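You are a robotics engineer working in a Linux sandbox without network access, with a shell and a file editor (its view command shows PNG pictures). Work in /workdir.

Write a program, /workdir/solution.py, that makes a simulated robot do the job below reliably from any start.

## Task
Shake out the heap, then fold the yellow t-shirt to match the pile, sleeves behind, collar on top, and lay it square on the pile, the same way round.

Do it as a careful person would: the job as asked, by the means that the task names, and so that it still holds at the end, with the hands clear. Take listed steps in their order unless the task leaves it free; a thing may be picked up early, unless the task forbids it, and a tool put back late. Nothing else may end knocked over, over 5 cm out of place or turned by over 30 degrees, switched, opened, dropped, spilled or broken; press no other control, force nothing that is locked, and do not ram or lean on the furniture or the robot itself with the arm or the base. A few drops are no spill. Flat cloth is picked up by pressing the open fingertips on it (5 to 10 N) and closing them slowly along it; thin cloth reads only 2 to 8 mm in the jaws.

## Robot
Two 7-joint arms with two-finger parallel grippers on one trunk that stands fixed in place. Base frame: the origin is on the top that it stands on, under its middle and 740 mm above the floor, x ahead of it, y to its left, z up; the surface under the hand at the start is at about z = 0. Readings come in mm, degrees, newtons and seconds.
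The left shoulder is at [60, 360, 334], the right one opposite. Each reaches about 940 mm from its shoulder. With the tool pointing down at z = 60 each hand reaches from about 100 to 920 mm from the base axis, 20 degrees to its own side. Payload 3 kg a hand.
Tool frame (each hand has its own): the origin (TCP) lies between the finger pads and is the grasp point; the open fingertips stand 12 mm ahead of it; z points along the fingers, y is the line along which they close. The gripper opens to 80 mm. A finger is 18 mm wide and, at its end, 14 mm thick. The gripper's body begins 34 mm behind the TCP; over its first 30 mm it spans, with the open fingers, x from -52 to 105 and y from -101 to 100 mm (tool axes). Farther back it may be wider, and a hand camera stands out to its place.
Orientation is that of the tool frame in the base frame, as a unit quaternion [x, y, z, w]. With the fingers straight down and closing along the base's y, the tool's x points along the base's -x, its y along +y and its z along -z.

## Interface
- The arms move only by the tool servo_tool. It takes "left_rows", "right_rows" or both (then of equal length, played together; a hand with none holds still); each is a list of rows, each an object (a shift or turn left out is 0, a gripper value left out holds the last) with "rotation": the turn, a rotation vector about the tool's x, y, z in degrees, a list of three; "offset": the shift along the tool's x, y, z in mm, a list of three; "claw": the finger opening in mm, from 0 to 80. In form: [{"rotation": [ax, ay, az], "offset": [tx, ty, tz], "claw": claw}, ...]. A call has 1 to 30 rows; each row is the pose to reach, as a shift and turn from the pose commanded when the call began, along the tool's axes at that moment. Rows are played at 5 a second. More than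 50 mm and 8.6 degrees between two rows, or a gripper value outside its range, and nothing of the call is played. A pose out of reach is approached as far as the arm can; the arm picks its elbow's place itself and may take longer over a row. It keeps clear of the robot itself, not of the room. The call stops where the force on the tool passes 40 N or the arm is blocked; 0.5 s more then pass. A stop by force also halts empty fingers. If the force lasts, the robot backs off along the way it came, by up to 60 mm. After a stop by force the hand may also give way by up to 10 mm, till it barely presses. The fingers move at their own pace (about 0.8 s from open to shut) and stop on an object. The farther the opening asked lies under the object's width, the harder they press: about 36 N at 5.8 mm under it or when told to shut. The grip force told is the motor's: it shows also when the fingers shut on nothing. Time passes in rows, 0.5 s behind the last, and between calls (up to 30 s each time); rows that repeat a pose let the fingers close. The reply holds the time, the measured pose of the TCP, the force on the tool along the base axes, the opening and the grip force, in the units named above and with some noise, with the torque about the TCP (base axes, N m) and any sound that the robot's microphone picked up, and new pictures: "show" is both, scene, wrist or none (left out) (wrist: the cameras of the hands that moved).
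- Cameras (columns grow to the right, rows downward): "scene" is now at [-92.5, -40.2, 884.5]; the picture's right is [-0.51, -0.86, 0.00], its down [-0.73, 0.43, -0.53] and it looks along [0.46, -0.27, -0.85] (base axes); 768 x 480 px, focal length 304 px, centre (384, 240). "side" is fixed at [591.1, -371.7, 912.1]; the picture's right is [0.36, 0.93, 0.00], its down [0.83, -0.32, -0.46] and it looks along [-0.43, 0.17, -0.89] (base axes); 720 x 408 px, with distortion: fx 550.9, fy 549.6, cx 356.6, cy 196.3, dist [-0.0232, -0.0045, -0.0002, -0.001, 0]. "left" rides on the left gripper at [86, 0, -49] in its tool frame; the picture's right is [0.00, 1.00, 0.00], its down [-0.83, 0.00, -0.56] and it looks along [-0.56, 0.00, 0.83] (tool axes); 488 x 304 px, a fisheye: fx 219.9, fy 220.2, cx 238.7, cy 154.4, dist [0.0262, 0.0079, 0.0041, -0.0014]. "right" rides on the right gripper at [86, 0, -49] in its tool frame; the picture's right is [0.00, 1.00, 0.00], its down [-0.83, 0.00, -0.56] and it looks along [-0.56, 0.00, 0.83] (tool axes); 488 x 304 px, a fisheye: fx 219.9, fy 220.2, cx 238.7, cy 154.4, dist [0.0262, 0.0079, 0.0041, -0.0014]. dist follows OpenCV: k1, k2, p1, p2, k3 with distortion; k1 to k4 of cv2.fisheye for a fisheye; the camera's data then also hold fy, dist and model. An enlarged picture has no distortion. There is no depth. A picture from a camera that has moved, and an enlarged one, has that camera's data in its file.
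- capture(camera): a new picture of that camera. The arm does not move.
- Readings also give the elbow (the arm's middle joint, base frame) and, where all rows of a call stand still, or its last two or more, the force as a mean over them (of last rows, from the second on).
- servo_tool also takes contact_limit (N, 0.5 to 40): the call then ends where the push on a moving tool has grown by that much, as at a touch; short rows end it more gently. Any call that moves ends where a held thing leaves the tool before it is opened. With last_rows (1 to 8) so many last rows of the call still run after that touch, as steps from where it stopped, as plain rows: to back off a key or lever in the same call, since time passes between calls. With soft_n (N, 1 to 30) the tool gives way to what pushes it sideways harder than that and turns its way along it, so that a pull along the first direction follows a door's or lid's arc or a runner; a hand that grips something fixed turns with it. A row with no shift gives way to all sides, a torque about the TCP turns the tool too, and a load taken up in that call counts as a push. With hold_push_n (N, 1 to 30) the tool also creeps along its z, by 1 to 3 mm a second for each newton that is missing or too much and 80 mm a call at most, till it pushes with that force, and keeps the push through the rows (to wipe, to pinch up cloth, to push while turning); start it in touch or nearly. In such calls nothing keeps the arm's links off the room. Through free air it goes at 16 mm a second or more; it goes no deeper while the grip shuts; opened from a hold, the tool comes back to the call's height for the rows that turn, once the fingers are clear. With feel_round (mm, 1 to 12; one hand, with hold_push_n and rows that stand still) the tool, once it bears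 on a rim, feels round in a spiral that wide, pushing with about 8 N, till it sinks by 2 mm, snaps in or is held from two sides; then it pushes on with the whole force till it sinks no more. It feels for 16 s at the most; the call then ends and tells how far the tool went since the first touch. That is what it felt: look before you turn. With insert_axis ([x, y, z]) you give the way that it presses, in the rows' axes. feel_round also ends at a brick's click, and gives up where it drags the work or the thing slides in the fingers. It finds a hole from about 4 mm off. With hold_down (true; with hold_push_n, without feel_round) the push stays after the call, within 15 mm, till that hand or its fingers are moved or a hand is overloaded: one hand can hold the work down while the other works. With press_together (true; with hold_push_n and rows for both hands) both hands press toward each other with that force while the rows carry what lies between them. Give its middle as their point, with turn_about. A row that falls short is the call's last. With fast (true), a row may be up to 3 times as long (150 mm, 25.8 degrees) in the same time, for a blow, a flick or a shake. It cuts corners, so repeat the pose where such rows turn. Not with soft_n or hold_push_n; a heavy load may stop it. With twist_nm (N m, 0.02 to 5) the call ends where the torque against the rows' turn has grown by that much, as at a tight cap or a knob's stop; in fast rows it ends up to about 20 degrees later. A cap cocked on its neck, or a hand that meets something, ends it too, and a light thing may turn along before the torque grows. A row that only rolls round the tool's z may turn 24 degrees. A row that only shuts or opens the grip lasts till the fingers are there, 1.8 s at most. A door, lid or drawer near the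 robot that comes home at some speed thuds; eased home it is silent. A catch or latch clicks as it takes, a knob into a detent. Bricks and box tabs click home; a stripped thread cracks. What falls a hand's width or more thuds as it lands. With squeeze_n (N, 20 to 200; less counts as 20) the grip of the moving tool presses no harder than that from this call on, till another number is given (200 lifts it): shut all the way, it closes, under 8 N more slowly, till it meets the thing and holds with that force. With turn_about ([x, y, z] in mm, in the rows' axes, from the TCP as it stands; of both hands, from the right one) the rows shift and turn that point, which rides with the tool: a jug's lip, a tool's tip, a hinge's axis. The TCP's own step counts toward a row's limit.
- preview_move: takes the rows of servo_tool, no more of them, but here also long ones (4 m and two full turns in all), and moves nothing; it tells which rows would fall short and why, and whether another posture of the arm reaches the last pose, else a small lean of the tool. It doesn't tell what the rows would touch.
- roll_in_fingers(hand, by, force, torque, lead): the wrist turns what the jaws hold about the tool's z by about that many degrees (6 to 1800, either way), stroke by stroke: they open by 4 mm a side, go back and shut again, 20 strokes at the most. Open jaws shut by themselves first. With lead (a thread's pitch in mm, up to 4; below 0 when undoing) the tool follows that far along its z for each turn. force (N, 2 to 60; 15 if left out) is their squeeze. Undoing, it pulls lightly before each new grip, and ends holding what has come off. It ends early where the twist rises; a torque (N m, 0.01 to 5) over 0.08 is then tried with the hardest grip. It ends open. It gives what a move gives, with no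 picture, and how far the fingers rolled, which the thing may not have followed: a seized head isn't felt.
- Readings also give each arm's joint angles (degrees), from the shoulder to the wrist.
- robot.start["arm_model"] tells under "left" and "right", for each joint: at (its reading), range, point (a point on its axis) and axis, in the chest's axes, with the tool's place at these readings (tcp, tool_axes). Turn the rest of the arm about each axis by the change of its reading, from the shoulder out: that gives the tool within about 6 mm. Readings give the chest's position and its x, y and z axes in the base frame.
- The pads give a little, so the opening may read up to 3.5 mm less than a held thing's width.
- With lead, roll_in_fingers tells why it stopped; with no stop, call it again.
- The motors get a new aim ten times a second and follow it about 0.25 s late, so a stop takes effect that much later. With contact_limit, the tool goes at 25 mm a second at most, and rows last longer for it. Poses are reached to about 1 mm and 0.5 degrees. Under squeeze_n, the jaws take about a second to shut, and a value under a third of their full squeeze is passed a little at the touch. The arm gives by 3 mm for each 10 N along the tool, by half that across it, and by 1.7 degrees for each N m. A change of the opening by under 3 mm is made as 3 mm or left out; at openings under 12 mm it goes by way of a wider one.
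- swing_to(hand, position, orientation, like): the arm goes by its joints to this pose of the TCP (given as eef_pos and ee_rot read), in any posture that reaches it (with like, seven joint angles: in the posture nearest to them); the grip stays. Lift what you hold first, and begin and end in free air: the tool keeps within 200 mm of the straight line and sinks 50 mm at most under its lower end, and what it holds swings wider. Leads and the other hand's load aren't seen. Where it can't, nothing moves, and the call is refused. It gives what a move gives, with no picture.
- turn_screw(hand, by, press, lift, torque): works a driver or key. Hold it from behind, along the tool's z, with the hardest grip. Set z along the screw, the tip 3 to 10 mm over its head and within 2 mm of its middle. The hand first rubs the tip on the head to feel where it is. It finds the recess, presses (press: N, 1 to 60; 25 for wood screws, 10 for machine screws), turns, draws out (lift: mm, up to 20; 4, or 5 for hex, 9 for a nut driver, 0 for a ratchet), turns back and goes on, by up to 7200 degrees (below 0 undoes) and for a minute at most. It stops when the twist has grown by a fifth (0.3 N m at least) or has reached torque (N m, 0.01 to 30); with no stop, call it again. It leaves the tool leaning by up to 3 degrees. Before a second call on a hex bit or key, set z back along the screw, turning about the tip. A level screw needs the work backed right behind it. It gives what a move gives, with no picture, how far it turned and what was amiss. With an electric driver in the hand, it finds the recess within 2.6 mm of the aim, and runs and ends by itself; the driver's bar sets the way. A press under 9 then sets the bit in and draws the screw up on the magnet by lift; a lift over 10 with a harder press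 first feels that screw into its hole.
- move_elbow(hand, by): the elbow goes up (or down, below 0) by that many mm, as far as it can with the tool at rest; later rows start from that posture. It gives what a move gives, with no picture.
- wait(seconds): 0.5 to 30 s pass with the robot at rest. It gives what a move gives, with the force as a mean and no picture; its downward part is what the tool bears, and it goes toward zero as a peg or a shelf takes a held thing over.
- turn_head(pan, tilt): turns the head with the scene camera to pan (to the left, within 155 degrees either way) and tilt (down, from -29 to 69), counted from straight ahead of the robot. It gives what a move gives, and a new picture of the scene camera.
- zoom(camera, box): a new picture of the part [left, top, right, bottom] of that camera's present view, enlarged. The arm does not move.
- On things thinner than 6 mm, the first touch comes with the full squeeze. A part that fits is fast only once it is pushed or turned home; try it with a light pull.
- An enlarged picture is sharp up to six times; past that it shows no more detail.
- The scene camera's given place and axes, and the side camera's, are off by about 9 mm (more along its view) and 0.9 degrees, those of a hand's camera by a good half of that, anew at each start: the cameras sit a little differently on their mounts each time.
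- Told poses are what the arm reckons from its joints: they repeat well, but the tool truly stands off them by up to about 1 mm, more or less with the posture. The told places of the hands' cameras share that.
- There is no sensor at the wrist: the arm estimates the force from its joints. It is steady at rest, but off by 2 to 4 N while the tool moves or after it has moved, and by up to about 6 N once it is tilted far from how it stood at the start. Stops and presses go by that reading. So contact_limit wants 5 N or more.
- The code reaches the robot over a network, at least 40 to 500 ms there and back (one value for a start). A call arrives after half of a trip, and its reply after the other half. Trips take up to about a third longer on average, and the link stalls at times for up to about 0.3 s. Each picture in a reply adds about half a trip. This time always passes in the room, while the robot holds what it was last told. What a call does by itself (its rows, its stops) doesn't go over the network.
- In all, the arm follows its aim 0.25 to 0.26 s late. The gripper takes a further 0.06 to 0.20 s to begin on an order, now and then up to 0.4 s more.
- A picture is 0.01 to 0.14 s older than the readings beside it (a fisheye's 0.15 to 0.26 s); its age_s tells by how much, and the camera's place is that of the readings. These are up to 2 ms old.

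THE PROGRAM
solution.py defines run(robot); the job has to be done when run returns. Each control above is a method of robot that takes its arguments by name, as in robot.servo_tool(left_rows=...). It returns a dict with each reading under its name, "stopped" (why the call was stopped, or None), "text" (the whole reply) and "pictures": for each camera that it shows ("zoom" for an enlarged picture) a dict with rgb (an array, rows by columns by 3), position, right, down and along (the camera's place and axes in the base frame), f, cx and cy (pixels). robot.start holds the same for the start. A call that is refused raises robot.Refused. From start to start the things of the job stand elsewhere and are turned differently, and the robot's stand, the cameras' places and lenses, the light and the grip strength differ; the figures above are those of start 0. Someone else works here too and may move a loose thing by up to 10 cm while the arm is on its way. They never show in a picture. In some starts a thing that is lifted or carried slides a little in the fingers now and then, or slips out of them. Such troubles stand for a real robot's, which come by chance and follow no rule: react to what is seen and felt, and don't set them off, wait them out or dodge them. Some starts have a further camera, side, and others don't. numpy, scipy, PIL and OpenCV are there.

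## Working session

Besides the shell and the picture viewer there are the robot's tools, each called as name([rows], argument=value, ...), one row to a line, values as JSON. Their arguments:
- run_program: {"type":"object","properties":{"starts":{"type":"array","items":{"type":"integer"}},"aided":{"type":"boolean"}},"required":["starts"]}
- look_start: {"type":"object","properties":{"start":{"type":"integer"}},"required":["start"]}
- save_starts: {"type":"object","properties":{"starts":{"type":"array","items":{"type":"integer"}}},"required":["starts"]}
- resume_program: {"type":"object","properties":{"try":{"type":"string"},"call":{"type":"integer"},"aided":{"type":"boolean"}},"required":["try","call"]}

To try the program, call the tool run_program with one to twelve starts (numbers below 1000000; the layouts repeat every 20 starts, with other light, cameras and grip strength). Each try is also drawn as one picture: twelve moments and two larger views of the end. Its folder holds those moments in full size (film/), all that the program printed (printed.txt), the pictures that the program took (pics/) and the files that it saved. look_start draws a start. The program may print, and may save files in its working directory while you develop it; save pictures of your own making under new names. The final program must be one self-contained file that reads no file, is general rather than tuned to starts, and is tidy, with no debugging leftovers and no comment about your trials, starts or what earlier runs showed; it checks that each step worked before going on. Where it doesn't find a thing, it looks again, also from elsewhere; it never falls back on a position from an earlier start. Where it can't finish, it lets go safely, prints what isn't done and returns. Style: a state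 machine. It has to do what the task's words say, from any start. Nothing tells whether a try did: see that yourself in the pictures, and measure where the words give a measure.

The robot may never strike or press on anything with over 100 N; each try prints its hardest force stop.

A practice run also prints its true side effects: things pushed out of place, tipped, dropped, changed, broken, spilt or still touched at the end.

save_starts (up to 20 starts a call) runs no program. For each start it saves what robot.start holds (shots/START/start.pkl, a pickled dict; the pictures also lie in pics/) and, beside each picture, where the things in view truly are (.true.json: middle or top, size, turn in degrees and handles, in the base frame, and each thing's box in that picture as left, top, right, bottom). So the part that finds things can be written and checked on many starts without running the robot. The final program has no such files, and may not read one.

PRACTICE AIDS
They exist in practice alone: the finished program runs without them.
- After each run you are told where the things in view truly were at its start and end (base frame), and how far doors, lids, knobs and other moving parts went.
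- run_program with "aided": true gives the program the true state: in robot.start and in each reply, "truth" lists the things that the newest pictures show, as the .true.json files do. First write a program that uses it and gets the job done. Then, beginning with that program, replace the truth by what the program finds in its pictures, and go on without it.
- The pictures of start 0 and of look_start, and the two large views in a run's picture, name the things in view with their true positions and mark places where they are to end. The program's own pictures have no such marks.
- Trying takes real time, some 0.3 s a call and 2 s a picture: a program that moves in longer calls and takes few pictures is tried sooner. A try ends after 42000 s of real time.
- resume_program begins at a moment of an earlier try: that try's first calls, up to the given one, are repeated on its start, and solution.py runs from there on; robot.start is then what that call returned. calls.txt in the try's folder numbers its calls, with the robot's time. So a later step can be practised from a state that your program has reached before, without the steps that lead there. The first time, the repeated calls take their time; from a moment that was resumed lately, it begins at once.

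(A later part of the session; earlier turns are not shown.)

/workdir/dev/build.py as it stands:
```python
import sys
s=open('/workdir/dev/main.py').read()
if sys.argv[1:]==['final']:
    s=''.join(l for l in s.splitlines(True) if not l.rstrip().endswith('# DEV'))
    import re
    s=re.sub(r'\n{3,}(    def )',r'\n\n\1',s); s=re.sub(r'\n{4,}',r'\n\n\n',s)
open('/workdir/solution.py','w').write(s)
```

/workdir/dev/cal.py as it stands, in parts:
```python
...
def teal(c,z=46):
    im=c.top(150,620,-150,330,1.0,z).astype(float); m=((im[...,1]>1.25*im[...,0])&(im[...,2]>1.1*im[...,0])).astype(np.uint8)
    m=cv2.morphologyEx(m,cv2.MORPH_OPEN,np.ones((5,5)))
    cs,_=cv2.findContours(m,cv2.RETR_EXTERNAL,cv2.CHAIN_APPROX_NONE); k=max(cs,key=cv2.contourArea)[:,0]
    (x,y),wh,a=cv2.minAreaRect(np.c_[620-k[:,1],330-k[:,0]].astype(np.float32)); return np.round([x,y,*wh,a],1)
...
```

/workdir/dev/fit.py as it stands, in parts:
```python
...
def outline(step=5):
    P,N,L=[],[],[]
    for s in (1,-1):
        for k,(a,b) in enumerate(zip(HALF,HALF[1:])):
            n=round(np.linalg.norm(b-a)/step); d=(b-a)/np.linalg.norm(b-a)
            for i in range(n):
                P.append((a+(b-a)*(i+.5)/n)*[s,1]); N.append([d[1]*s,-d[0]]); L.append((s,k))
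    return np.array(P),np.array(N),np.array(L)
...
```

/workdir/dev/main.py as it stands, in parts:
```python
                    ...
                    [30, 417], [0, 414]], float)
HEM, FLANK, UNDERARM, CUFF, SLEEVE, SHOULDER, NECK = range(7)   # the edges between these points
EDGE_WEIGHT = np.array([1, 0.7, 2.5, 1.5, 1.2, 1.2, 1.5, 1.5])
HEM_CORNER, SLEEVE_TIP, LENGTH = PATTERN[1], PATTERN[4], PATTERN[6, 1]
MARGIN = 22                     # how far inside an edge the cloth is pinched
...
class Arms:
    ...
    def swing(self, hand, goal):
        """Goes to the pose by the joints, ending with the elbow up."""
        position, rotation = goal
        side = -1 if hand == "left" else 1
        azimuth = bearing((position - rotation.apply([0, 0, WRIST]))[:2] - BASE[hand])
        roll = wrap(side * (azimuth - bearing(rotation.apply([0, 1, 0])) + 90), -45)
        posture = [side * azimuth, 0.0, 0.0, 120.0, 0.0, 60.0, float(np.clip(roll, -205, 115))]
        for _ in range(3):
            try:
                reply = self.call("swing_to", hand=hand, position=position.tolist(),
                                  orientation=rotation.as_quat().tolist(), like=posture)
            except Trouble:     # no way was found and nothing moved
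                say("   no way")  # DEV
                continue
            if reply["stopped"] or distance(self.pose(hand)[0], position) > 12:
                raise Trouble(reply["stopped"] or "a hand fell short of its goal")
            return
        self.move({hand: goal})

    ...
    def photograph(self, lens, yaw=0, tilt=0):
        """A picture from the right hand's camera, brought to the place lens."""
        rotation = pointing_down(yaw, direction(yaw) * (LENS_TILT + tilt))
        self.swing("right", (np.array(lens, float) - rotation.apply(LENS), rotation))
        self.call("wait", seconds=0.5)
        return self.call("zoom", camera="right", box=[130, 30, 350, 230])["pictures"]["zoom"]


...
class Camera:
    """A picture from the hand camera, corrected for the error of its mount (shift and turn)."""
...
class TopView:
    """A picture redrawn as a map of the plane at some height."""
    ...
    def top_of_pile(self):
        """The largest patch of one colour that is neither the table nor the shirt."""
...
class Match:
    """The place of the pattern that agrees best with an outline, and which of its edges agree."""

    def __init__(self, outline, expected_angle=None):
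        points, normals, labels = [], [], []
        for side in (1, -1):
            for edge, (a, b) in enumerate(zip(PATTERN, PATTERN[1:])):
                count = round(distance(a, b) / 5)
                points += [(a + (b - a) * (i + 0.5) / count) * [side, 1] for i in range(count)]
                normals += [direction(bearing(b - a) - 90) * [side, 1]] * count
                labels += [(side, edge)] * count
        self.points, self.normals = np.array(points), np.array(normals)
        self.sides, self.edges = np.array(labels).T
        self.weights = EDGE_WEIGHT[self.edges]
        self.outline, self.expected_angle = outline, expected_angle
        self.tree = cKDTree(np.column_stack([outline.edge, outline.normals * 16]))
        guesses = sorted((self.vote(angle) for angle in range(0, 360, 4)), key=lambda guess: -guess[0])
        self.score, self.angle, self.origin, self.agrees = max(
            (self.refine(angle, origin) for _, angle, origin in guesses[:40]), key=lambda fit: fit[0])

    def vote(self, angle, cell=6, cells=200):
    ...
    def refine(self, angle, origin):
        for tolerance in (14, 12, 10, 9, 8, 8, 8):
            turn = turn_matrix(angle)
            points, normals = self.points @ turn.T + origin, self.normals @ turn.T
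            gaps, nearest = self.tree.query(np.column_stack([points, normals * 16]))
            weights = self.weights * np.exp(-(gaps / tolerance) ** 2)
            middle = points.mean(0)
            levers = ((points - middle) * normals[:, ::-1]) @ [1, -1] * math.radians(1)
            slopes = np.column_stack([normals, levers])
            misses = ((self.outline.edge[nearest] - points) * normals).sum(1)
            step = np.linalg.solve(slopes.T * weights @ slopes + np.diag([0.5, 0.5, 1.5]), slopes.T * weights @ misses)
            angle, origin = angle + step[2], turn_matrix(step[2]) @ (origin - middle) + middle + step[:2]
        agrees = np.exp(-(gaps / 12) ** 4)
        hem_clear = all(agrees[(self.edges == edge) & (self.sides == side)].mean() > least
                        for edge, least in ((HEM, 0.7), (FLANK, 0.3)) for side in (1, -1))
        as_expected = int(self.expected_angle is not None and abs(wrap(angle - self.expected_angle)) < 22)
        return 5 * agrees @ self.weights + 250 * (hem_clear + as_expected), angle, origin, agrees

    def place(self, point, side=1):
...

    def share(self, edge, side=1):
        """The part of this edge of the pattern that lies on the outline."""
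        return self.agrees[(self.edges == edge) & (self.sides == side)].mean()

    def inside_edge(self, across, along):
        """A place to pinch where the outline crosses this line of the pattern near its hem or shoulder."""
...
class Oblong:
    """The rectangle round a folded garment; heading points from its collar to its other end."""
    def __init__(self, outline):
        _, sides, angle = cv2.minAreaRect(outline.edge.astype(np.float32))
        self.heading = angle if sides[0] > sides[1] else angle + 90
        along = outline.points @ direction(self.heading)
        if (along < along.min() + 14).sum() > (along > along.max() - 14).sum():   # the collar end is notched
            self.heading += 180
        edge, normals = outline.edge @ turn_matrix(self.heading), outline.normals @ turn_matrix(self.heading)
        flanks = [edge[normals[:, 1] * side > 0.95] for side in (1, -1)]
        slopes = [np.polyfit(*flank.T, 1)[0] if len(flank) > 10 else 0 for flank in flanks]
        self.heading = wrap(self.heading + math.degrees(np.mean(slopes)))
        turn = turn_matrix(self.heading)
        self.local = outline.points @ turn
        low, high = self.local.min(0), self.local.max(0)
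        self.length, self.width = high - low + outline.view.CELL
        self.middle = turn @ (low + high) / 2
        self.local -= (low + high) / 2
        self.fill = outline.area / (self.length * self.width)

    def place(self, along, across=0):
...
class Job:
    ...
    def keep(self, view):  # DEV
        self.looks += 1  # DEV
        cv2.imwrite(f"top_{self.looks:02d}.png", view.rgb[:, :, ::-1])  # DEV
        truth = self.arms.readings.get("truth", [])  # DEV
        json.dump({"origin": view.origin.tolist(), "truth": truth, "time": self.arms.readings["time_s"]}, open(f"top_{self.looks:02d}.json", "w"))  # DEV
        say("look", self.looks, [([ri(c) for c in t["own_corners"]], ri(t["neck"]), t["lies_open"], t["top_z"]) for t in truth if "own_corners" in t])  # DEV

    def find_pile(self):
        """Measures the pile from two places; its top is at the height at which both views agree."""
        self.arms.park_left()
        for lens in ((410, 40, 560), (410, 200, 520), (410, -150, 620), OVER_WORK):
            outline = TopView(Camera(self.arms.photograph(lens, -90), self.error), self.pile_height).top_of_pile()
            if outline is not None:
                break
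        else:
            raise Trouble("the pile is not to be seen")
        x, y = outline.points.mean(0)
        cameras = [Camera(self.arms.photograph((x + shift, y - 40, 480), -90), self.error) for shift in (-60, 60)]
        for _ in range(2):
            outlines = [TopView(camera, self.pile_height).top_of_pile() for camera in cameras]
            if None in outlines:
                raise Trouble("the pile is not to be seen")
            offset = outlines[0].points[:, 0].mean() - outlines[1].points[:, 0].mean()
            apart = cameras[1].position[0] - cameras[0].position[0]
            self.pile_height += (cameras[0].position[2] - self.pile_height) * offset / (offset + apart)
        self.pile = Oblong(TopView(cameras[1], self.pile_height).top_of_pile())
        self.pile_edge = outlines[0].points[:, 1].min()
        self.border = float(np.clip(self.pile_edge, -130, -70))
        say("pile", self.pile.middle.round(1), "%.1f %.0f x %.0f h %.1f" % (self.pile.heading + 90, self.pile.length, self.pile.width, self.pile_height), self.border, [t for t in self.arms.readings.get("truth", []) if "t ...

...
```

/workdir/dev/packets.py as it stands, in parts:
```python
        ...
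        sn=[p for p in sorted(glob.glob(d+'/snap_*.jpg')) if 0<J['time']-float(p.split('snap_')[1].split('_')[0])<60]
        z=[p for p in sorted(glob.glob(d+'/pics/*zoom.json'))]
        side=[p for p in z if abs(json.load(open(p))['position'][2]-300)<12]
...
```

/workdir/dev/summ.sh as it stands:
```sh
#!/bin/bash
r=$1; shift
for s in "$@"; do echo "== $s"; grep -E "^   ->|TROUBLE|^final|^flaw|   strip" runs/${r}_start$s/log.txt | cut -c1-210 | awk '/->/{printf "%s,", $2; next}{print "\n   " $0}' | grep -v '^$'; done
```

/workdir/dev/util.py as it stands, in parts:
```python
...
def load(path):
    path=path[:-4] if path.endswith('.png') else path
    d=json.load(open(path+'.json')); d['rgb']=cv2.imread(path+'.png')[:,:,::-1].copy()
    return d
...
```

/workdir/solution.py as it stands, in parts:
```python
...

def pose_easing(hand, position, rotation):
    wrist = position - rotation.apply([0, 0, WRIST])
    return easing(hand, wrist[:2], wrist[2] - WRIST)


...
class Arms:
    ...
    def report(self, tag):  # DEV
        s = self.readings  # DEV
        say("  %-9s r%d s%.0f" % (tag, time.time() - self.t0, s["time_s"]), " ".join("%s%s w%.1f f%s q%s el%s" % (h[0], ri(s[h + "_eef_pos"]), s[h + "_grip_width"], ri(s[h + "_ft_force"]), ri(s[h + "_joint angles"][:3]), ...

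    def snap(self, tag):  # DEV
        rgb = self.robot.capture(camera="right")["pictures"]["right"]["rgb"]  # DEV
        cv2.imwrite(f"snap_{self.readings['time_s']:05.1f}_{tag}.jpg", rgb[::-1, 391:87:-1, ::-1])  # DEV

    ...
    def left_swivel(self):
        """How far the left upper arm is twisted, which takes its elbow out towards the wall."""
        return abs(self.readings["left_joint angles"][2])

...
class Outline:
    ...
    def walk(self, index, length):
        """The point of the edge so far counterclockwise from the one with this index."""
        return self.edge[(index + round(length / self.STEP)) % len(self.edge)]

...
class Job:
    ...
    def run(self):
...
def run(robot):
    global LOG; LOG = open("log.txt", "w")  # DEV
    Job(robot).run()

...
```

```bash
cd /workdir; grep -h RESULT runs/024_start*/log.txt | grep -v -E "start|park" | cut -c8-120 | awk 'NR%1==0' | head -70; grep -c TROUBLE runs/024_start*/log.txt
```

```text
(373, 139, 22) stop 11 fake slip keeper {'left'} Ly 459 Lx -40 Rx -33 q3 -22..6
(373, 139, 22) stop 11 fake slip keeper {'left'} Ly 349 Lx 133 Rx 32 q3 -22..4
(383, 138, 24) stop 8 fake slip keeper {'right'} Ly 455 Lx -30 Rx -44 q3 -17..6
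(383, 138, 24) stop 8 fake slip keeper {'right'} Ly 415 Lx 24 Rx -12 q3 -17..-4
(370, 58, -30) stop 6 fake slip keeper {'left'} Ly 392 Lx 26 Rx -74 q3 -5..6
(370, 58, -30) stop 6 fake slip keeper {'left'} Ly 392 Lx 26 Rx 32 q3 -5..12
(417, 143, 19) stop 6 fake slip keeper {'right'} Ly 414 Lx 1 Rx -44 q3 -11..9
(417, 143, 19) stop 6 fake slip keeper {'right'} Ly 414 Lx 1 Rx -11 q3 -11..-3
(393, 162, 1) stop 2 fake slip keeper {'left'} Ly 351 Lx 136 Rx -37 q3 -7..6
(393, 162, 1) stop 2 fake slip keeper {'left'} Ly 287 Lx 137 Rx -37 q3 2..5
(383, 138, 24) stop 7 fake slip keeper {'right'} Ly 456 Lx -31 Rx -45 q3 -17..6
(383, 138, 24) stop 7 fake slip keeper {'right'} Ly 428 Lx 11 Rx -13 q3 -17..-2
(444, 94, -3) stop 10 fake slip keeper {'left'} Ly 397 Lx 22 Rx -45 q3 -11..6
(444, 94, -3) stop 10 fake slip keeper {'left'} Ly 305 Lx 190 Rx 32 q3 -11..4
(366, 169, 20) stop 6 fake slip keeper {'right'} Ly 463 Lx -65 Rx -44 q3 -15..6
(366, 169, 20) stop 6 fake slip keeper {'right'} Ly 463 Lx -65 Rx -13 q3 -15..-2
(366, 169, 20) stop 7 fake slip keeper {'left'} Ly 464 Lx -64 Rx -32 q3 -19..7
(366, 169, 20) stop 7 fake slip keeper {'left'} Ly 439 Lx -13 Rx 30 q3 -19..8
(393, 162, 1) stop 8 fake slip keeper {'right'} Ly 413 Lx 5 Rx -45 q3 -15..6
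(393, 162, 1) stop 8 fake slip keeper {'right'} Ly 391 Lx 44 Rx -12 q3 -14..-4
(366, 169, 20) stop 12 fake slip keeper {'left'} Ly 463 Lx -63 Rx -45 q3 -24..7
(366, 169, 20) stop 12 fake slip keeper {'left'} Ly 349 Lx 172 Rx 32 q3 4..25
(370, 58, -30) stop 2 fake slip keeper {'right'} Ly 351 Lx 139 Rx -73 q3 0..9
(370, 58, -30) stop 2 fake slip keeper {'right'} Ly 351 Lx 140 Rx -71 q3 -8..10
(393, 162, 1) stop 7 fake slip keeper {'left'} Ly 410 Lx 4 Rx -34 q3 -14..6
(393, 162, 1) stop 7 fake slip keeper {'left'} Ly 405 Lx 13 Rx 32 q3 -13..12
(373, 139, 22) stop 11 fake slip keeper {'right'} Ly 448 Lx -45 Rx -46 q3 -18..10
(373, 139, 22) stop 11 fake slip keeper {'right'} Ly 351 Lx 134 Rx -1 q3 -19..-18
(417, 143, 19) stop 6 fake slip keeper {'left'} Ly 424 Lx 1 Rx -46 q3 -19..7
(417, 143, 19) stop 6 fake slip keeper {'left'} Ly 424 Lx 1 Rx 31 q3 -14..10
(393, 162, 1) stop 3 fake slip keeper {'right'} Ly 351 Lx 84 Rx -45 q3 -4..10
(393, 162, 1) stop 3 fake slip keeper {'right'} Ly 351 Lx 85 Rx -20 q3 -7..7
(366, 169, 20) stop 5 fake slip keeper {'left'} Ly 445 Lx -34 Rx -32 q3 -5..7
(366, 169, 20) stop 5 fake slip keeper {'left'} Ly 446 Lx -34 Rx 32 q3 -5..12
(373, 139, 22) stop 2 fake slip keeper {'right'} Ly 351 Lx 131 Rx -45 q3 -3..9
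(373, 139, 22) stop 2 fake slip keeper {'right'} Ly 350 Lx 131 Rx -34 q3 -10..8
(444, 94, -3) stop 9 fake slip keeper {'left'} Ly 391 Lx 20 Rx -45 q3 -10..9
(444, 94, -3) stop 9 fake slip keeper {'left'} Ly 324 Lx 154 Rx 31 q3 -8..9
(370, 58, -30) stop 3 fake slip keeper {'right'} Ly 351 Lx 114 Rx -70 q3 -5..6
(370, 58, -30) stop 3 fake slip keeper {'right'} Ly 352 Lx 114 Rx -63 q3 -12..3
(393, 162, 1) stop 7 fake slip keeper {'left'} Ly 413 Lx 4 Rx -34 q3 -15..6
(393, 162, 1) stop 7 fake slip keeper {'left'} Ly 406 Lx 17 Rx 33 q3 -14..12
(409, 111, 9) stop 7 fake slip keeper {'right'} Ly 420 Lx 4 Rx -44 q3 -11..6
(409, 111, 9) stop 7 fake slip keeper {'right'} Ly 410 Lx 12 Rx -16 q3 -9..-2
(409, 111, 9) stop 8 fake slip keeper {'left'} Ly 418 Lx 6 Rx -45 q3 -12..6
(409, 111, 9) stop 8 fake slip keeper {'left'} Ly 383 Lx 59 Rx 31 q3 -12..9
(383, 138, 24) stop 9 fake slip keeper {'right'} Ly 444 Lx -38 Rx -44 q3 -13..10
(383, 138, 24) stop 9 fake slip keeper {'right'} Ly 391 Lx 46 Rx -12 q3 -13..-4
(393, 162, 1) stop 4 fake slip keeper {'left'} Ly 380 Lx 38 Rx -36 q3 -3..6
(393, 162, 1) stop 4 fake slip keeper {'left'} Ly 380 Lx 40 Rx 32 q3 -2..11
(409, 111, 9) stop 7 fake slip keeper {'right'} Ly 419 Lx 3 Rx -44 q3 -10..6
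(409, 111, 9) stop 7 fake slip keeper {'right'} Ly 407 Lx 13 Rx -15 q3 -9..-1
(417, 143, 19) stop 11 fake slip keeper {'left'} Ly 425 Lx 1 Rx -45 q3 -20..6
(417, 143, 19) stop 11 fake slip keeper {'left'} Ly 329 Lx 170 Rx 32 q3 -19..4
(369, 38, -14) stop 9 fake slip keeper {'right'} Ly 400 Lx 1 Rx -77 q3 -8..10
(369, 38, -14) stop 9 fake slip keeper {'right'} Ly 351 Lx 132 Rx -16 q3 -13..-3
(373, 139, 22) stop 3 fake slip keeper {'left'} Ly 350 Lx 79 Rx -32 q3 2..7
(373, 139, 22) stop 3 fake slip keeper {'left'} Ly 336 Lx 80 Rx 3 q3 2..7
(409, 111, 9) stop 12 fake slip keeper {'right'} Ly 410 Lx -2 Rx -45 q3 -11..9
(409, 111, 9) stop 12 fake slip keeper {'right'} Ly 351 Lx 139 Rx -5 q3 -11..-3
(417, 143, 19) stop 9 fake slip keeper {'left'} Ly 424 Lx 2 Rx -46 q3 -17..6
(417, 143, 19) stop 9 fake slip keeper {'left'} Ly 375 Lx 84 Rx 32 q3 -17..9
(432, 44, 13) stop 5 fake slip keeper {'right'} Ly 373 Lx 37 Rx -46 q3 -5..10
(432, 44, 13) stop 5 fake slip keeper {'right'} Ly 373 Lx 37 Rx -22 q3 -4..3
runs/024_start72/log.txt:0
runs/024_start73/log.txt:0
runs/024_start74/log.txt:0
runs/024_start75/log.txt:0
runs/024_start76/log.txt:0
runs/024_start77/log.txt:0
runs/024_start78/log.txt:0
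runs/024_start79/log.txt:0
```

```bash
cd /workdir; python3 dev/build.py final; python3 -m py_compile solution.py && echo compiled; grep -n -E "DEV|say\(|ri\(|json|time\.|LOG|LIMIT|snap|truth|open\(" solution.py; cat > dev/lint.py <<'EOF'
import ast,builtins,sys,re
src=open('/workdir/solution.py').read(); t=ast.parse(src)
glob=set()
for n in t.body:
    if isinstance(n,(ast.FunctionDef,ast.ClassDef)): glob.add(n.name)
    elif isinstance(n,(ast.Import,ast.ImportFrom)): glob|={(a.asname or a.name).split('.')[0] for a in n.names}
    else: glob|={x.id for x in ast.walk(n) if isinstance(x,ast.Name) and isinstance(x.ctx,ast.Store)}
loads={x.id for x in ast.walk(t) if isinstance(x,ast.Name) and isinstance(x.ctx,ast.Load)}
print('unused globals',glob-loads)
def funcs():
    for n in t.body:
        if isinstance(n,ast.FunctionDef): yield n
        if isinstance(n,ast.ClassDef): yield from (m for m in n.body if isinstance(m,ast.FunctionDef))
for f in funcs():
    st={x.id for x in ast.walk(f) if isinstance(x,ast.Name) and isinstance(x.ctx,ast.Store)}|{a.arg for a in ast.walk(f) if isinstance(a,ast.arg)}|{x.name for x in ast.walk(f) if isinstance(x,(ast.FunctionDef,ast.ExceptHandler)) and x is not f and x.name}
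    ld={x.id for x in ast.walk(f) if isinstance(x,ast.Name) and isinstance(x.ctx,ast.Load)}
    u=ld-st-glob-set(dir(builtins)); 
    if u: print('undefined',f.name,u)
    v=st-ld-{'_','self','cls'}
    if v: print('unused',f.name,v)
al={x.attr for x in ast.walk(t) if isinstance(x,ast.Attribute) and isinstance(x.ctx,ast.Load)}
print('unused attrs',{x.attr for x in ast.walk(t) if isinstance(x,ast.Attribute) and isinstance(x.ctx,ast.Store)}-al)
print('unused methods',{f.name for f in funcs()}-al-loads-{'__init__'})
print(len(src.splitlines()),'lines; long:',[i+1 for i,l in enumerate(src.splitlines()) if len(l)>120])
EOF
python3 dev/lint.py; sed -n '/^class Arms/,/def holding/p' solution.py; sed -n '/    def view(self/,/def find_pile/p' solution.py;  tail -50 solution.py
```

```text
compiled
unused globals {'CUFF', 'SHOULDER', 'UNDERARM', 'SLEEVE', 'run', 'NECK'}
unused attrs {'fill'}
unused methods {'share'}
990 lines; long: []
class Arms:
    """Moves the hands to poses in the base frame and keeps the newest readings."""

    def __init__(self, robot):
        self.robot = robot
        self.readings = robot.start
        self.shut = set()

    def call(self, name, **arguments):
        try:
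            reply = getattr(self.robot, name)(**arguments)
        except self.robot.Refused as refusal:
            raise Trouble(f"{name} was refused: {refusal}") from refusal
        if "left_eef_pos" in reply:
            self.readings = reply
        return reply

    def pose(self, hand):
        return (np.array(self.readings[hand + "_eef_pos"], float),
                Rotation.from_quat(self.readings[hand + "_ee_rot"]))

    def holding(self):
    def view(self, lens, yaw, height):
        self.arms.park_left()
        view = TopView(Camera(self.arms.photograph(lens, yaw), self.error), height)
        return view

    def find_pile(self):
        if np.abs(outermost.reshape(2, 2).sum(1)).max() > 21:
            return "is not of the pile's size"
        if max(bulges[1:]) > 13:    # the collar end is not straight
            return "has a part that sticks out"
        middle = (usual[3] - usual[2]) / 2
        if horns is None or abs(edge[list(horns), 1].mean() - middle) > 20 or not outline.showing_print():
            return "does not show its collar in the middle on top"
        return None

    # ---- trouble

    def recover(self):
        """Puts down what the hands still hold, on the free part of the table, and looks again."""
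        arms = self.arms
        holding = arms.holding()
        keeper = "right" if "right" in holding else "left" if holding else None
        if keeper and arms.pose(keeper)[0][2] < 80:
            keeper = None
        free = [hand for hand in HANDS if hand != keeper]
        low = [hand for hand in free if arms.pose(hand)[0][2] < HOVER - 20]
        arms.shut -= set(free)
        arms.move(arms.shifted(free, 0), arms.shifted(free, 0), claw=45, may_stop=True)
        if low:
            arms.release(low)
        if keeper == "right":
            arms.park_left()
            _, y, height = arms.pose("right")[0]
            arms.move(arms.shifted(["right"], [0, 0, max(0, 350 - height)]),
                      {"right": pose("right", (420, min(y, -150)), 500, 0)})
            self.trail_right()
            self.history.append("point")
        elif keeper == "left":
            arms.swing("right", pose("right", (400, -640), 400, 0))
            arms.move({"left": pose("left", (400, -220), 450, -90)}, {"left": pose("left", (380, -320), 60, -90)})
            arms.release(["left"])
        if self.misses >= MAX_MISSES:
            return None
        return self.inspect if self.pile else self.survey

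    def give_up(self):
        """Lets go where the hands are, as even the way to put the cloth down has failed."""
        try:
            self.arms.release(HANDS)
        except Trouble as trouble:
            print("letting go:", trouble)
        return None


def run(robot):
    Job(robot).run()
```

```bash
cd /workdir; python3 - <<'EOF'
import glob,json,numpy as np,re
for d in sorted(glob.glob('runs/0[12]*_start*')):
    cs=[]
    for p in sorted(glob.glob(d+'/top_*.json')):
        for t in json.load(open(p)).get('truth',[]):
            if 'teal' in t['name']: cs.append(t['centre'][:2])
    try: L=open(d+'/log.txt').read()
    except: continue
    for m in re.findall(r"\[(\{'name': 'folded teal.*\})\]",L):
        try: cs.append(eval(m)['centre'][:2])
        except Exception as e: pass
    if len(cs)>1:
        r=np.ptp(np.array(cs),axis=0)
        if r.max()>3: print(d,r,len(cs))
EOF
cat runs/021_start62/printed.txt; ls runs/021_start62/film | head -20
```

```text
runs/021_start62 [6. 5.] 14
drag_out: the cloth is not in the fingers
drag_out: the cloth is not in the fingers
spread: stopped in row 1 (right hand): the force on the tool passed its limit at 68 N (the readings are from after the stop); the commanded pose is now the measured one
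Not done: the shirt is not folded
00_0s.png
01_28s.png
02_45s.png
03_70s.png
04_100s.png
05_123s.png
06_162s.png
07_193s.png
08_242s.png
09_306s.png
10_361s.png
11_429s.png
```

```bash
cd /workdir; python3 - <<'EOF'
p='dev/main.py'; s=open(p).read()
def rep(a,b):
    global s
    assert s.count(a)==1,(s.count(a),a)
    s=s.replace(a,b)
rep("""        self.fill = outline.area / (self.length * self.width)
""","""        self.fill = outline.area / (self.length * self.width)  # DEV
""")
rep('''    def share(self, edge, side=1):
        """The part of this edge of the pattern that lies on the outline."""
        return self.agrees[(self.edges == edge) & (self.sides == side)].mean()

''','')
rep(""", [[round(float(match.share(e, s)), 1) for e in range(7)] for s in (1, -1)], "print\"""",""", "print\"""")
rep("self.score, self.angle, self.origin, self.agrees = max(","self.score, self.angle, self.origin = max(")
rep("angle, origin, agrees\n","angle, origin\n")
rep('''"""The place of the pattern that agrees best with an outline, and which of its edges agree."""''','''"""The place of the pattern that agrees best with an outline."""''')
rep("""HEM, FLANK, UNDERARM, CUFF, SLEEVE, SHOULDER, NECK = range(7)   # the edges between these points
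EDGE_WEIGHT = np.array([1, 0.7, 2.5, 1.5, 1.2, 1.2, 1.5, 1.5])
""","""HEM, FLANK = 0, 1               # the first two of the edges between these points
EDGE_WEIGHT = np.array([1, 0.7, 2.5, 1.5, 1.2, 1.2, 1.5, 1.5])      # how much each edge tells
""")
rep("""        view = TopView(Camera(self.arms.photograph(lens, yaw), self.error), height)
        self.keep(view)  # DEV
        return view
""","""        return self.keep(TopView(Camera(self.arms.photograph(lens, yaw), self.error), height))  # DEV
        return TopView(Camera(self.arms.photograph(lens, yaw), self.error), height)
""")
rep("""for t in truth if "own_corners" in t])  # DEV
""","""for t in truth if "own_corners" in t])  # DEV
        return view  # DEV
""")
rep("""        for _ in range(2):
            outlines = [TopView""","""        for _ in range(3):
            outlines = [TopView""")
rep("Oblong(TopView(cameras[1], self.pile_height).top_of_pile())","Oblong(outlines[1])")
open(p,'w').write(s)
EOF
python3 dev/build.py final; python3 dev/lint.py; cat dev/t_opt.py | head -40; cat dev/t_flaw.py | head -30
```

```text
unused globals {'run'}
unused attrs set()
unused methods set()
984 lines; long: []
"""python3 dev/t_opt.py RUN start.look[:last] ... : what the present policy would choose on saved top views."""
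import sys,glob,json,time,numpy as np,cv2,io,os,types
sys.path.insert(0,'/workdir/dev')
import main as M
os.makedirs('/tmp/w',exist_ok=True); os.chdir('/tmp/w')
def view(run,n,k):
    d=f'/workdir/runs/{run}_start{n}'; v=M.TopView.__new__(M.TopView); v.origin=np.array(json.load(open(f'{d}/top_{k:02d}.json'))['origin'])
    rgb=cv2.imread(f'{d}/top_{k:02d}.png')[:,:,::-1].copy(); org=v.origin
    def resample(c,h):
        v.origin=org; v.places=org-1.5*np.moveaxis(np.mgrid[:420,:534],0,-1); return rgb
    v.resample=resample; M.TopView.__init__(v,types.SimpleNamespace(position=[0,org[1]-400]),5); return v
if __name__=='__main__':
    ims=[]
    for a in sys.argv[2:]:
        a,_,last=a.partition(':'); n,k=map(int,a.split('.')); M.LOG=io.StringIO(); os.system('rm -f fit_00.json')
        job=M.Job(types.SimpleNamespace(start={})); job.border=-70; job.pile=M.Oblong.__new__(M.Oblong); job.pile.__dict__.update(width=181,length=221,middle=np.array([420.,100]),heading=0)
        job.history=[last.replace('_',' ')] if last else []
        v=view(sys.argv[1],n,k); job.view=lambda *a:v; job.arms.t0=time.time(); job.inspect(); o=job.outline
        im=np.clip(v.rgb*(230/np.percentile(v.rgb,99)),0,255).astype(np.uint8)
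        px=lambda q:tuple(((v.origin-q)/1.5)[::-1].round().astype(int).tolist())
        sc,an,org=json.load(open('fit_00.json')) if os.path.exists('fit_00.json') else (0,0,[0,0])
        cv2.polylines(im,[np.array([px(q) for q in np.vstack([M.PATTERN,M.PATTERN[::-1]*[-1,1]])@M.turn_matrix(an).T+org])],True,(0,0,255),1)
        g=job.grips; yaw=M.bearing(g[0]-g[1]) if len(g)>1 else M.bearing(g[0]-M.BASE['right'])
        for q,c in zip(g[::-1],((255,0,0),(0,160,0))):
            f=o.foothold(q,yaw,34); cv2.circle(im,px(q),2,(0,0,0),-1)
            for sg in(-1,1): cv2.circle(im,px(f+sg*20*M.direction(yaw+90)),5,c,-1)
        cv2.putText(im,'%s %s %d'%(a,job.hold,sc),(5,30),0,1,(255,255,255),2)
        ims.append(cv2.resize(im,None,fx=.6,fy=.6,interpolation=cv2.INTER_AREA))
        if os.environ.get('LOG'): print(a,M.LOG.getvalue())
    ims+=[np.zeros_like(ims[0])]*(-len(ims)%6)
    cv2.imwrite('/tmp/a.png',np.vstack([np.hstack(ims[i:i+6]) for i in range(0,len(ims),6)])[:,:,::-1])
"""python3 dev/t_flaw.py RUN... : flaw() on every saved view of a laid packet."""
import sys,glob,re,io,types,os,numpy as np
sys.path.insert(0,'/workdir/dev')
import t_opt as T, main as M
for run in sys.argv[1:]:
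  for d in sorted(glob.glob(f'/workdir/runs/{run}_start*')):
    L=open(d+'/log.txt').read(); n=int(d.split('start')[1])
    for m in re.finditer(r'look (\d+) .*\nfinal',L):
        p=re.findall(r'pile \[ *(\S+) +(\S+) *\] (\S+) (\d+) x (\d+)',L[:m.start()])[-1]; p=[float(x) for x in p]
        job=M.Job(types.SimpleNamespace(start={})); job.pile=M.Oblong.__new__(M.Oblong); job.pile.__dict__.update(middle=np.array(p[:2]),heading=p[2]-90,length=p[3],width=p[4])
        M.LOG=io.StringIO(); f=job.flaw(T.view(run,n,int(m.group(1)))); print(run,n,M.LOG.getvalue().strip(),f)
```

```bash
cd /workdir; cat > dev/smoke.py <<'EOF'
"""python3 dev/smoke.py RUNDIR : runs solution.py on a kinematic stand-in that serves the saved zoom pictures in order."""
import sys,glob,json,numpy as np,cv2
sys.path.insert(0,'/workdir')
from scipy.spatial.transform import Rotation as R
import solution as S
def load(p):
    d=json.load(open(p)); d['rgb']=cv2.imread(p.replace('.json','.png'))[:,:,::-1].copy(); return d
class Fake:
    class Refused(Exception): pass
    def __init__(s,d):
        s.pics=sorted(glob.glob(d+'/pics/*zoom.json')); s.st={'stopped':None,'left_joint angles':[0]*7}
        for h in S.HANDS: s.st.update({h+'_eef_pos':[400,0,300],h+'_ee_rot':[0,1,0,0],h+'_grip_width':5})
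        s.start=dict(s.st); s.n=0
    def swing_to(s,hand,position,orientation,like): s.st[hand+'_eef_pos']=position; s.st[hand+'_ee_rot']=orientation; return dict(s.st)
    def wait(s,**k): return dict(s.st)
    move_elbow=wait
    def servo_tool(s,**k):
        for h in S.HANDS:
            rows=k.get(h+'_rows')
            if rows:
                json.dumps(rows); r=R.from_quat(s.st[h+'_ee_rot']); s.st[h+'_eef_pos']=list(s.st[h+'_eef_pos']+r.apply(rows[-1]['offset'])); s.st[h+'_ee_rot']=list((r*R.from_rotvec(rows[-1]['rotation'],degrees=True)).as_quat())
        return dict(s.st)
    def zoom(s,**k): return {'pictures':{'zoom':load(s.pics.pop(0))}}
S.run(Fake(sys.argv[1]))
EOF
for s in 55 59 60 66 67; do cat runs/021_start$s/printed.txt | cut -c1-100; python3 dev/smoke.py runs/021_start$s 2>&1 | tail -2; done; bash dev/summ.sh 021 55 59 60 66 67 | grep -v -E "final|strip|flaw"
```

```text
turn_over: stopped in row 1 (right hand): the force on the tool passed its limit at 47 N (the readin
Done. Holds taken: point, ends, side, side, side, side, fold line, middle
Done. Holds taken: point, ends, side, fold line, middle
Done. Holds taken: point, ends, diagonal, point, ends, side, side, fold line, middle
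Done. Holds taken: point, ends, side, fold line, middle
turn_over: the cloth is not in the fingers
Done. Holds taken: point, ends, side, point, point, ends, side, fold line, middle
== 55
point,ends,side,
   TROUBLE stopped in row 1 (right hand): the force on the tool passed its limit at 47 N (the readings are from after the stop); the commanded pose is now the measured one
side,side,side,fold,
middle,
== 59
point,ends,side,fold,
middle,
== 60
point,ends,diagonal,point,ends,side,side,fold,
middle,
== 66
point,ends,side,fold,
middle,
== 67
point,ends,side,
   TROUBLE the cloth is not in the fingers
point,point,ends,side,fold,
middle,
```

```bash
cd /workdir; cp solution.py dev/final_025.py
```

```text
(no output)
```

run_program(starts=[100,101,102,103,104,105,106,107,108,109,110,111])

```text
start 100: the program ran to its end; ended at 364 s after 169 calls; force stops 0; side effects: none; picture: runs/025_start100/film.png
truly, at the start (base frame, mm): yellow t-shirt middle [351.0, -322.0, 32.0], its own corners (two of the hem, then the upper outer ends) [[355.0, -401.0, 1.0], [347.0, -329.0, 1.0], [449.0, -273.0, 1.0], [274.0, -377.0, 1.0]], the middle of its top edge [373.0, -238.0, 5.0], 21% lying open; folded teal t-shirt middle [420.0, 117.0, 39.0], turned 103.0 degrees; folded red t-shirt middle [409.0, 105.0, 18.0], turned 100.0 degrees; clothes board middle [416.0, 112.0, 4.0], turned 102.0 degrees
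truly, at the end (base frame, mm): yellow t-shirt middle [431.0, 115.0, 65.0], its own corners (two of the hem, then the upper outer ends) [[362.0, 71.0, 65.0], [322.0, 121.0, 54.0], [412.0, 65.0, 82.0], [390.0, 106.0, 59.0]], the middle of its top edge [311.0, 97.0, 51.0], 26% lying open; folded teal t-shirt middle [420.0, 117.0, 39.0], turned 103.0 degrees; folded red t-shirt middle [409.0, 105.0, 18.0], turned 100.0 degrees; clothes board middle [416.0, 112.0, 4.0], turned 102.0 degrees
lay_on_pile: stopped in row 9 (left hand): the arm was blocked (arm near the other arm); the commanded pose is now the measured one
lay_on_pile: stopped in row 9 (left hand): the arm was blocked (arm near the other arm); the commanded pose is now the measured one
Done. Holds taken: point, ends, diagonal, side, fold line, middle

start 101: the program ran to its end; ended at 275 s after 117 calls; force stops 0; side effects: none; picture: runs/025_start101/film.png
truly, at the start (base frame, mm): yellow t-shirt middle [373.0, -325.0, 35.0], its own corners (two of the hem, then the upper outer ends) [[417.0, -332.0, 1.0], [367.0, -352.0, 2.0], [257.0, -334.0, 1.0], [413.0, -267.0, 1.0]], the middle of its top edge [343.0, -324.0, 56.0], 18% lying open; folded teal t-shirt middle [393.0, 162.0, 39.0], turned 91.0 degrees; folded red t-shirt middle [383.0, 158.0, 18.0], turned 88.0 degrees; clothes board middle [388.0, 158.0, 4.0], turned 90.0 degrees
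truly, at the end (base frame, mm): yellow t-shirt middle [404.0, 162.0, 64.0], its own corners (two of the hem, then the upper outer ends) [[323.0, 118.0, 72.0], [309.0, 196.0, 55.0], [341.0, 110.0, 72.0], [376.0, 185.0, 57.0]], the middle of its top edge [291.0, 144.0, 52.0], 28% lying open; folded teal t-shirt middle [393.0, 162.0, 39.0], turned 91.0 degrees; folded red t-shirt middle [383.0, 158.0, 18.0], turned 88.0 degrees; clothes board middle [388.0, 158.0, 4.0], turned 90.0 degrees
Done. Holds taken: point, ends, side, fold line, middle

start 102: the program ran to its end; ended at 316 s after 133 calls; force stops 0; side effects: none; picture: runs/025_start102/film.png
truly, at the start (base frame, mm): yellow t-shirt middle [351.0, -322.0, 32.0], its own corners (two of the hem, then the upper outer ends) [[355.0, -401.0, 1.0], [347.0, -329.0, 1.0], [449.0, -273.0, 1.0], [274.0, -377.0, 1.0]], the middle of its top edge [373.0, -238.0, 5.0], 21% lying open; folded teal t-shirt middle [369.0, 38.0, 39.0], turned 76.0 degrees; folded red t-shirt middle [359.0, 38.0, 18.0], turned 73.0 degrees; clothes board middle [363.0, 35.0, 4.0], turned 75.0 degrees
truly, at the end (base frame, mm): yellow t-shirt middle [379.0, 39.0, 63.0], its own corners (two of the hem, then the upper outer ends) [[280.0, 24.0, 63.0], [277.0, 105.0, 57.0], [326.0, 16.0, 72.0], [327.0, 64.0, 55.0]], the middle of its top edge [279.0, 76.0, 58.0], 27% lying open; folded teal t-shirt middle [370.0, 40.0, 39.0], turned 78.0 degrees; folded red t-shirt middle [360.0, 41.0, 18.0], turned 75.0 degrees; clothes board middle [363.0, 35.0, 4.0], turned 75.0 degrees
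Done. Holds taken: point, ends, diagonal, side, fold line, middle

start 103: the program ran to its end; ended at 242 s after 117 calls; force stops 1, the hardest at 53 N; side effects: none; picture: runs/025_start103/film.png
truly, at the start (base frame, mm): yellow t-shirt middle [369.0, -328.0, 32.0], its own corners (two of the hem, then the upper outer ends) [[365.0, -249.0, 1.0], [373.0, -321.0, 1.0], [271.0, -377.0, 1.0], [446.0, -273.0, 1.0]], the middle of its top edge [347.0, -412.0, 5.0], 20% lying open; folded teal t-shirt middle [422.0, 75.0, 39.0], turned 68.0 degrees; folded red t-shirt middle [413.0, 71.0, 18.0], turned 65.0 degrees; clothes board middle [415.0, 73.0, 4.0], turned 66.0 degrees
truly, at the end (base frame, mm): yellow t-shirt middle [428.0, 67.0, 64.0], its own corners (two of the hem, then the upper outer ends) [[328.0, 79.0, 67.0], [345.0, 145.0, 60.0], [386.0, 29.0, 72.0], [379.0, 68.0, 55.0]], the middle of its top edge [323.0, 113.0, 56.0], 27% lying open; folded teal t-shirt middle [422.0, 75.0, 39.0], turned 68.0 degrees; folded red t-shirt middle [413.0, 71.0, 18.0], turned 65.0 degrees; clothes board middle [415.0, 73.0, 4.0], turned 66.0 degrees
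Done. Holds taken: point, ends, side, fold line, middle

start 104: the program ran to its end; ended at 271 s after 117 calls; force stops 0; side effects: none; picture: runs/025_start104/film.png
truly, at the start (base frame, mm): yellow t-shirt middle [373.0, -325.0, 35.0], its own corners (two of the hem, then the upper outer ends) [[417.0, -332.0, 1.0], [367.0, -352.0, 2.0], [257.0, -335.0, 1.0], [413.0, -267.0, 1.0]], the middle of its top edge [343.0, -325.0, 56.0], 18% lying open; folded teal t-shirt middle [409.0, 111.0, 39.0], turned 99.0 degrees; folded red t-shirt middle [397.0, 100.0, 18.0], turned 96.0 degrees; clothes board middle [404.0, 106.0, 4.0], turned 97.0 degrees
truly, at the end (base frame, mm): yellow t-shirt middle [414.0, 114.0, 64.0], its own corners (two of the hem, then the upper outer ends) [[333.0, 13.0, 51.0], [335.0, 161.0, 66.0], [358.0, 56.0, 69.0], [369.0, 148.0, 67.0]], the middle of its top edge [313.0, 75.0, 55.0], 28% lying open; folded teal t-shirt middle [409.0, 111.0, 39.0], turned 99.0 degrees; folded red t-shirt middle [397.0, 100.0, 18.0], turned 96.0 degrees; clothes board middle [404.0, 106.0, 4.0], turned 97.0 degrees
Done. Holds taken: point, ends, side, fold line, middle

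start 105: the program ran to its end; ended at 421 s after 173 calls; force stops 1, the hardest at 46 N; side effects: none; picture: runs/025_start105/film.png
truly, at the start (base frame, mm): yellow t-shirt middle [351.0, -322.0, 32.0], its own corners (two of the hem, then the upper outer ends) [[355.0, -401.0, 1.0], [347.0, -329.0, 1.0], [449.0, -273.0, 1.0], [274.0, -377.0, 1.0]], the middle of its top edge [373.0, -238.0, 5.0], 21% lying open; folded teal t-shirt middle [373.0, 139.0, 39.0], turned 112.0 degrees; folded red t-shirt middle [365.0, 131.0, 18.0], turned 109.0 degrees; clothes board middle [370.0, 133.0, 4.0], turned 111.0 degrees
truly, at the end (base frame, mm): yellow t-shirt middle [380.0, 133.0, 65.0], its own corners (two of the hem, then the upper outer ends) [[337.0, 59.0, 61.0], [275.0, 120.0, 54.0], [356.0, 80.0, 88.0], [340.0, 89.0, 59.0]], the middle of its top edge [265.0, 97.0, 50.0], 28% lying open; folded teal t-shirt middle [373.0, 139.0, 39.0], turned 112.0 degrees; folded red t-shirt middle [365.0, 131.0, 18.0], turned 109.0 degrees; clothes board middle [370.0, 133.0, 4.0], turned 111.0 degrees
Done. Holds taken: point, ends, diagonal, point, ends, side, side, fold line, middle

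start 106: the program ran to its end; ended at 334 s after 143 calls; force stops 0; side effects: none; picture: runs/025_start106/film.png
truly, at the start (base frame, mm): yellow t-shirt middle [347.0, -325.0, 35.0], its own corners (two of the hem, then the upper outer ends) [[303.0, -318.0, 1.0], [353.0, -298.0, 2.0], [463.0, -316.0, 1.0], [307.0, -383.0, 1.0]], the middle of its top edge [377.0, -326.0, 56.0], 18% lying open; folded teal t-shirt middle [417.0, 143.0, 39.0], turned 109.0 degrees; folded red t-shirt middle [409.0, 133.0, 18.0], turned 107.0 degrees; clothes board middle [414.0, 137.0, 4.0], turned 108.0 degrees
truly, at the end (base frame, mm): yellow t-shirt middle [428.0, 141.0, 63.0], its own corners (two of the hem, then the upper outer ends) [[366.0, 72.0, 60.0], [332.0, 136.0, 58.0], [402.0, 76.0, 70.0], [387.0, 118.0, 54.0]], the middle of its top edge [314.0, 108.0, 51.0], 28% lying open; folded teal t-shirt middle [418.0, 143.0, 39.0], turned 109.0 degrees; folded red t-shirt middle [409.0, 133.0, 18.0], turned 107.0 degrees; clothes board middle [414.0, 137.0, 4.0], turned 108.0 degrees
spread: the cloth is not in the fingers
Done. Holds taken: point, point, point, ends, side, fold line, middle

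start 107: the program ran to its end; ended at 530 s after 214 calls; force stops 0; side effects: none; picture: runs/025_start107/film.png
truly, at the start (base frame, mm): yellow t-shirt middle [347.0, -325.0, 35.0], its own corners (two of the hem, then the upper outer ends) [[303.0, -318.0, 1.0], [353.0, -298.0, 2.0], [463.0, -316.0, 1.0], [307.0, -383.0, 1.0]], the middle of its top edge [377.0, -326.0, 56.0], 18% lying open; folded teal t-shirt middle [383.0, 138.0, 39.0], turned 114.0 degrees; folded red t-shirt middle [376.0, 131.0, 18.0], turned 111.0 degrees; clothes board middle [381.0, 132.0, 4.0], turned 112.0 degrees
truly, at the end (base frame, mm): yellow t-shirt middle [392.0, 140.0, 64.0], its own corners (two of the hem, then the upper outer ends) [[321.0, 49.0, 63.0], [300.0, 126.0, 60.0], [356.0, 85.0, 63.0], [344.0, 143.0, 68.0]], the middle of its top edge [288.0, 91.0, 53.0], 28% lying open; folded teal t-shirt middle [383.0, 138.0, 39.0], turned 114.0 degrees; folded red t-shirt middle [376.0, 131.0, 18.0], turned 111.0 degrees; clothes board middle [381.0, 132.0, 4.0], turned 112.0 degrees
Done. Holds taken: point, point, ends, sleeves, diagonal, point, ends, side, side, side, fold line, middle

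start 108: the program ran to its end; ended at 942 s after 386 calls; force stops 0; side effects: none; picture: runs/025_start108/film.png
truly, at the start (base frame, mm): yellow t-shirt middle [369.0, -328.0, 32.0], its own corners (two of the hem, then the upper outer ends) [[365.0, -249.0, 1.0], [373.0, -321.0, 1.0], [271.0, -377.0, 1.0], [446.0, -273.0, 1.0]], the middle of its top edge [347.0, -412.0, 5.0], 20% lying open; folded teal t-shirt middle [444.0, 94.0, 39.0], turned 87.0 degrees; folded red t-shirt middle [434.0, 94.0, 18.0], turned 84.0 degrees; clothes board middle [438.0, 89.0, 4.0], turned 86.0 degrees
truly, at the end (base frame, mm): yellow t-shirt middle [451.0, 86.0, 66.0], its own corners (two of the hem, then the upper outer ends) [[378.0, 46.0, 61.0], [361.0, 122.0, 63.0], [412.0, 31.0, 84.0], [390.0, 52.0, 57.0]], the middle of its top edge [337.0, 84.0, 53.0], 27% lying open; folded teal t-shirt middle [443.0, 94.0, 39.0], turned 87.0 degrees; folded red t-shirt middle [434.0, 94.0, 18.0], turned 84.0 degrees; clothes board middle [438.0, 89.0, 4.0], turned 86.0 degrees
drag_out: stopped in row 14 (right hand): the held thing left the tool; the commanded pose is now the measured one
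spread: the cloth is not in the fingers
spread: the cloth is not in the fingers
Done. Holds taken: point, ends, diagonal, side, fold line, middle, point, point, ends, point, point, ends, point, ends, point, ends, diagonal, side, side, fold line, middle

start 109: the program ran to its end; ended at 681 s after 278 calls; force stops 1, the hardest at 52 N; side effects: none; picture: runs/025_start109/film.png
truly, at the start (base frame, mm): yellow t-shirt middle [347.0, -325.0, 35.0], its own corners (two of the hem, then the upper outer ends) [[303.0, -318.0, 1.0], [353.0, -298.0, 2.0], [463.0, -316.0, 1.0], [307.0, -383.0, 1.0]], the middle of its top edge [377.0, -326.0, 56.0], 18% lying open; folded teal t-shirt middle [370.0, 58.0, 39.0], turned 60.0 degrees; folded red t-shirt middle [361.0, 55.0, 18.0], turned 57.0 degrees; clothes board middle [363.0, 57.0, 4.0], turned 59.0 degrees
truly, at the end (base frame, mm): yellow t-shirt middle [375.0, 45.0, 66.0], its own corners (two of the hem, then the upper outer ends) [[303.0, 51.0, 65.0], [323.0, 124.0, 60.0], [306.0, 15.0, 71.0], [331.0, 73.0, 56.0]], the middle of its top edge [269.0, 91.0, 51.0], 26% lying open; folded teal t-shirt middle [370.0, 58.0, 39.0], turned 60.0 degrees; folded red t-shirt middle [361.0, 55.0, 18.0], turned 57.0 degrees; clothes board middle [363.0, 57.0, 4.0], turned 59.0 degrees
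Done. Holds taken: point, point, ends, point, ends, point, ends, point, ends, sleeves, diagonal, point, ends, side, side, fold line, middle

start 110: the program ran to its end; ended at 241 s after 117 calls; force stops 0; side effects: none; picture: runs/025_start110/film.png
truly, at the start (base frame, mm): yellow t-shirt middle [369.0, -328.0, 32.0], its own corners (two of the hem, then the upper outer ends) [[365.0, -249.0, 1.0], [373.0, -321.0, 1.0], [271.0, -377.0, 1.0], [446.0, -273.0, 1.0]], the middle of its top edge [347.0, -412.0, 5.0], 20% lying open; folded teal t-shirt middle [433.0, 101.0, 39.0], turned 78.0 degrees; folded red t-shirt middle [423.0, 102.0, 18.0], turned 75.0 degrees; clothes board middle [427.0, 98.0, 4.0], turned 76.0 degrees
truly, at the end (base frame, mm): yellow t-shirt middle [443.0, 95.0, 64.0], its own corners (two of the hem, then the upper outer ends) [[355.0, 92.0, 67.0], [343.0, 158.0, 57.0], [397.0, 40.0, 72.0], [401.0, 104.0, 60.0]], the middle of its top edge [328.0, 123.0, 55.0], 26% lying open; folded teal t-shirt middle [433.0, 101.0, 39.0], turned 78.0 degrees; folded red t-shirt middle [423.0, 102.0, 18.0], turned 75.0 degrees; clothes board middle [427.0, 98.0, 4.0], turned 76.0 degrees
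Done. Holds taken: point, ends, side, fold line, middle

start 111: the program ran to its end; ended at 295 s after 117 calls; force stops 0; side effects: none; picture: runs/025_start111/film.png
truly, at the start (base frame, mm): yellow t-shirt middle [369.0, -328.0, 32.0], its own corners (two of the hem, then the upper outer ends) [[365.0, -249.0, 1.0], [373.0, -321.0, 1.0], [271.0, -377.0, 1.0], [446.0, -273.0, 1.0]], the middle of its top edge [347.0, -412.0, 5.0], 20% lying open; folded teal t-shirt middle [423.0, 61.0, 39.0], turned 93.0 degrees; folded red t-shirt middle [412.0, 56.0, 18.0], turned 90.0 degrees; clothes board middle [418.0, 56.0, 4.0], turned 91.0 degrees
truly, at the end (base frame, mm): yellow t-shirt middle [437.0, 57.0, 63.0], its own corners (two of the hem, then the upper outer ends) [[354.0, 7.0, 70.0], [330.0, 102.0, 52.0], [407.0, -3.0, 76.0], [391.0, 86.0, 54.0]], the middle of its top edge [316.0, 50.0, 52.0], 27% lying open; folded teal t-shirt middle [423.0, 61.0, 39.0], turned 93.0 degrees; folded red t-shirt middle [412.0, 56.0, 18.0], turned 90.0 degrees; clothes board middle [418.0, 56.0, 4.0], turned 91.0 degrees
Done. Holds taken: point, ends, side, fold line, middle
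```

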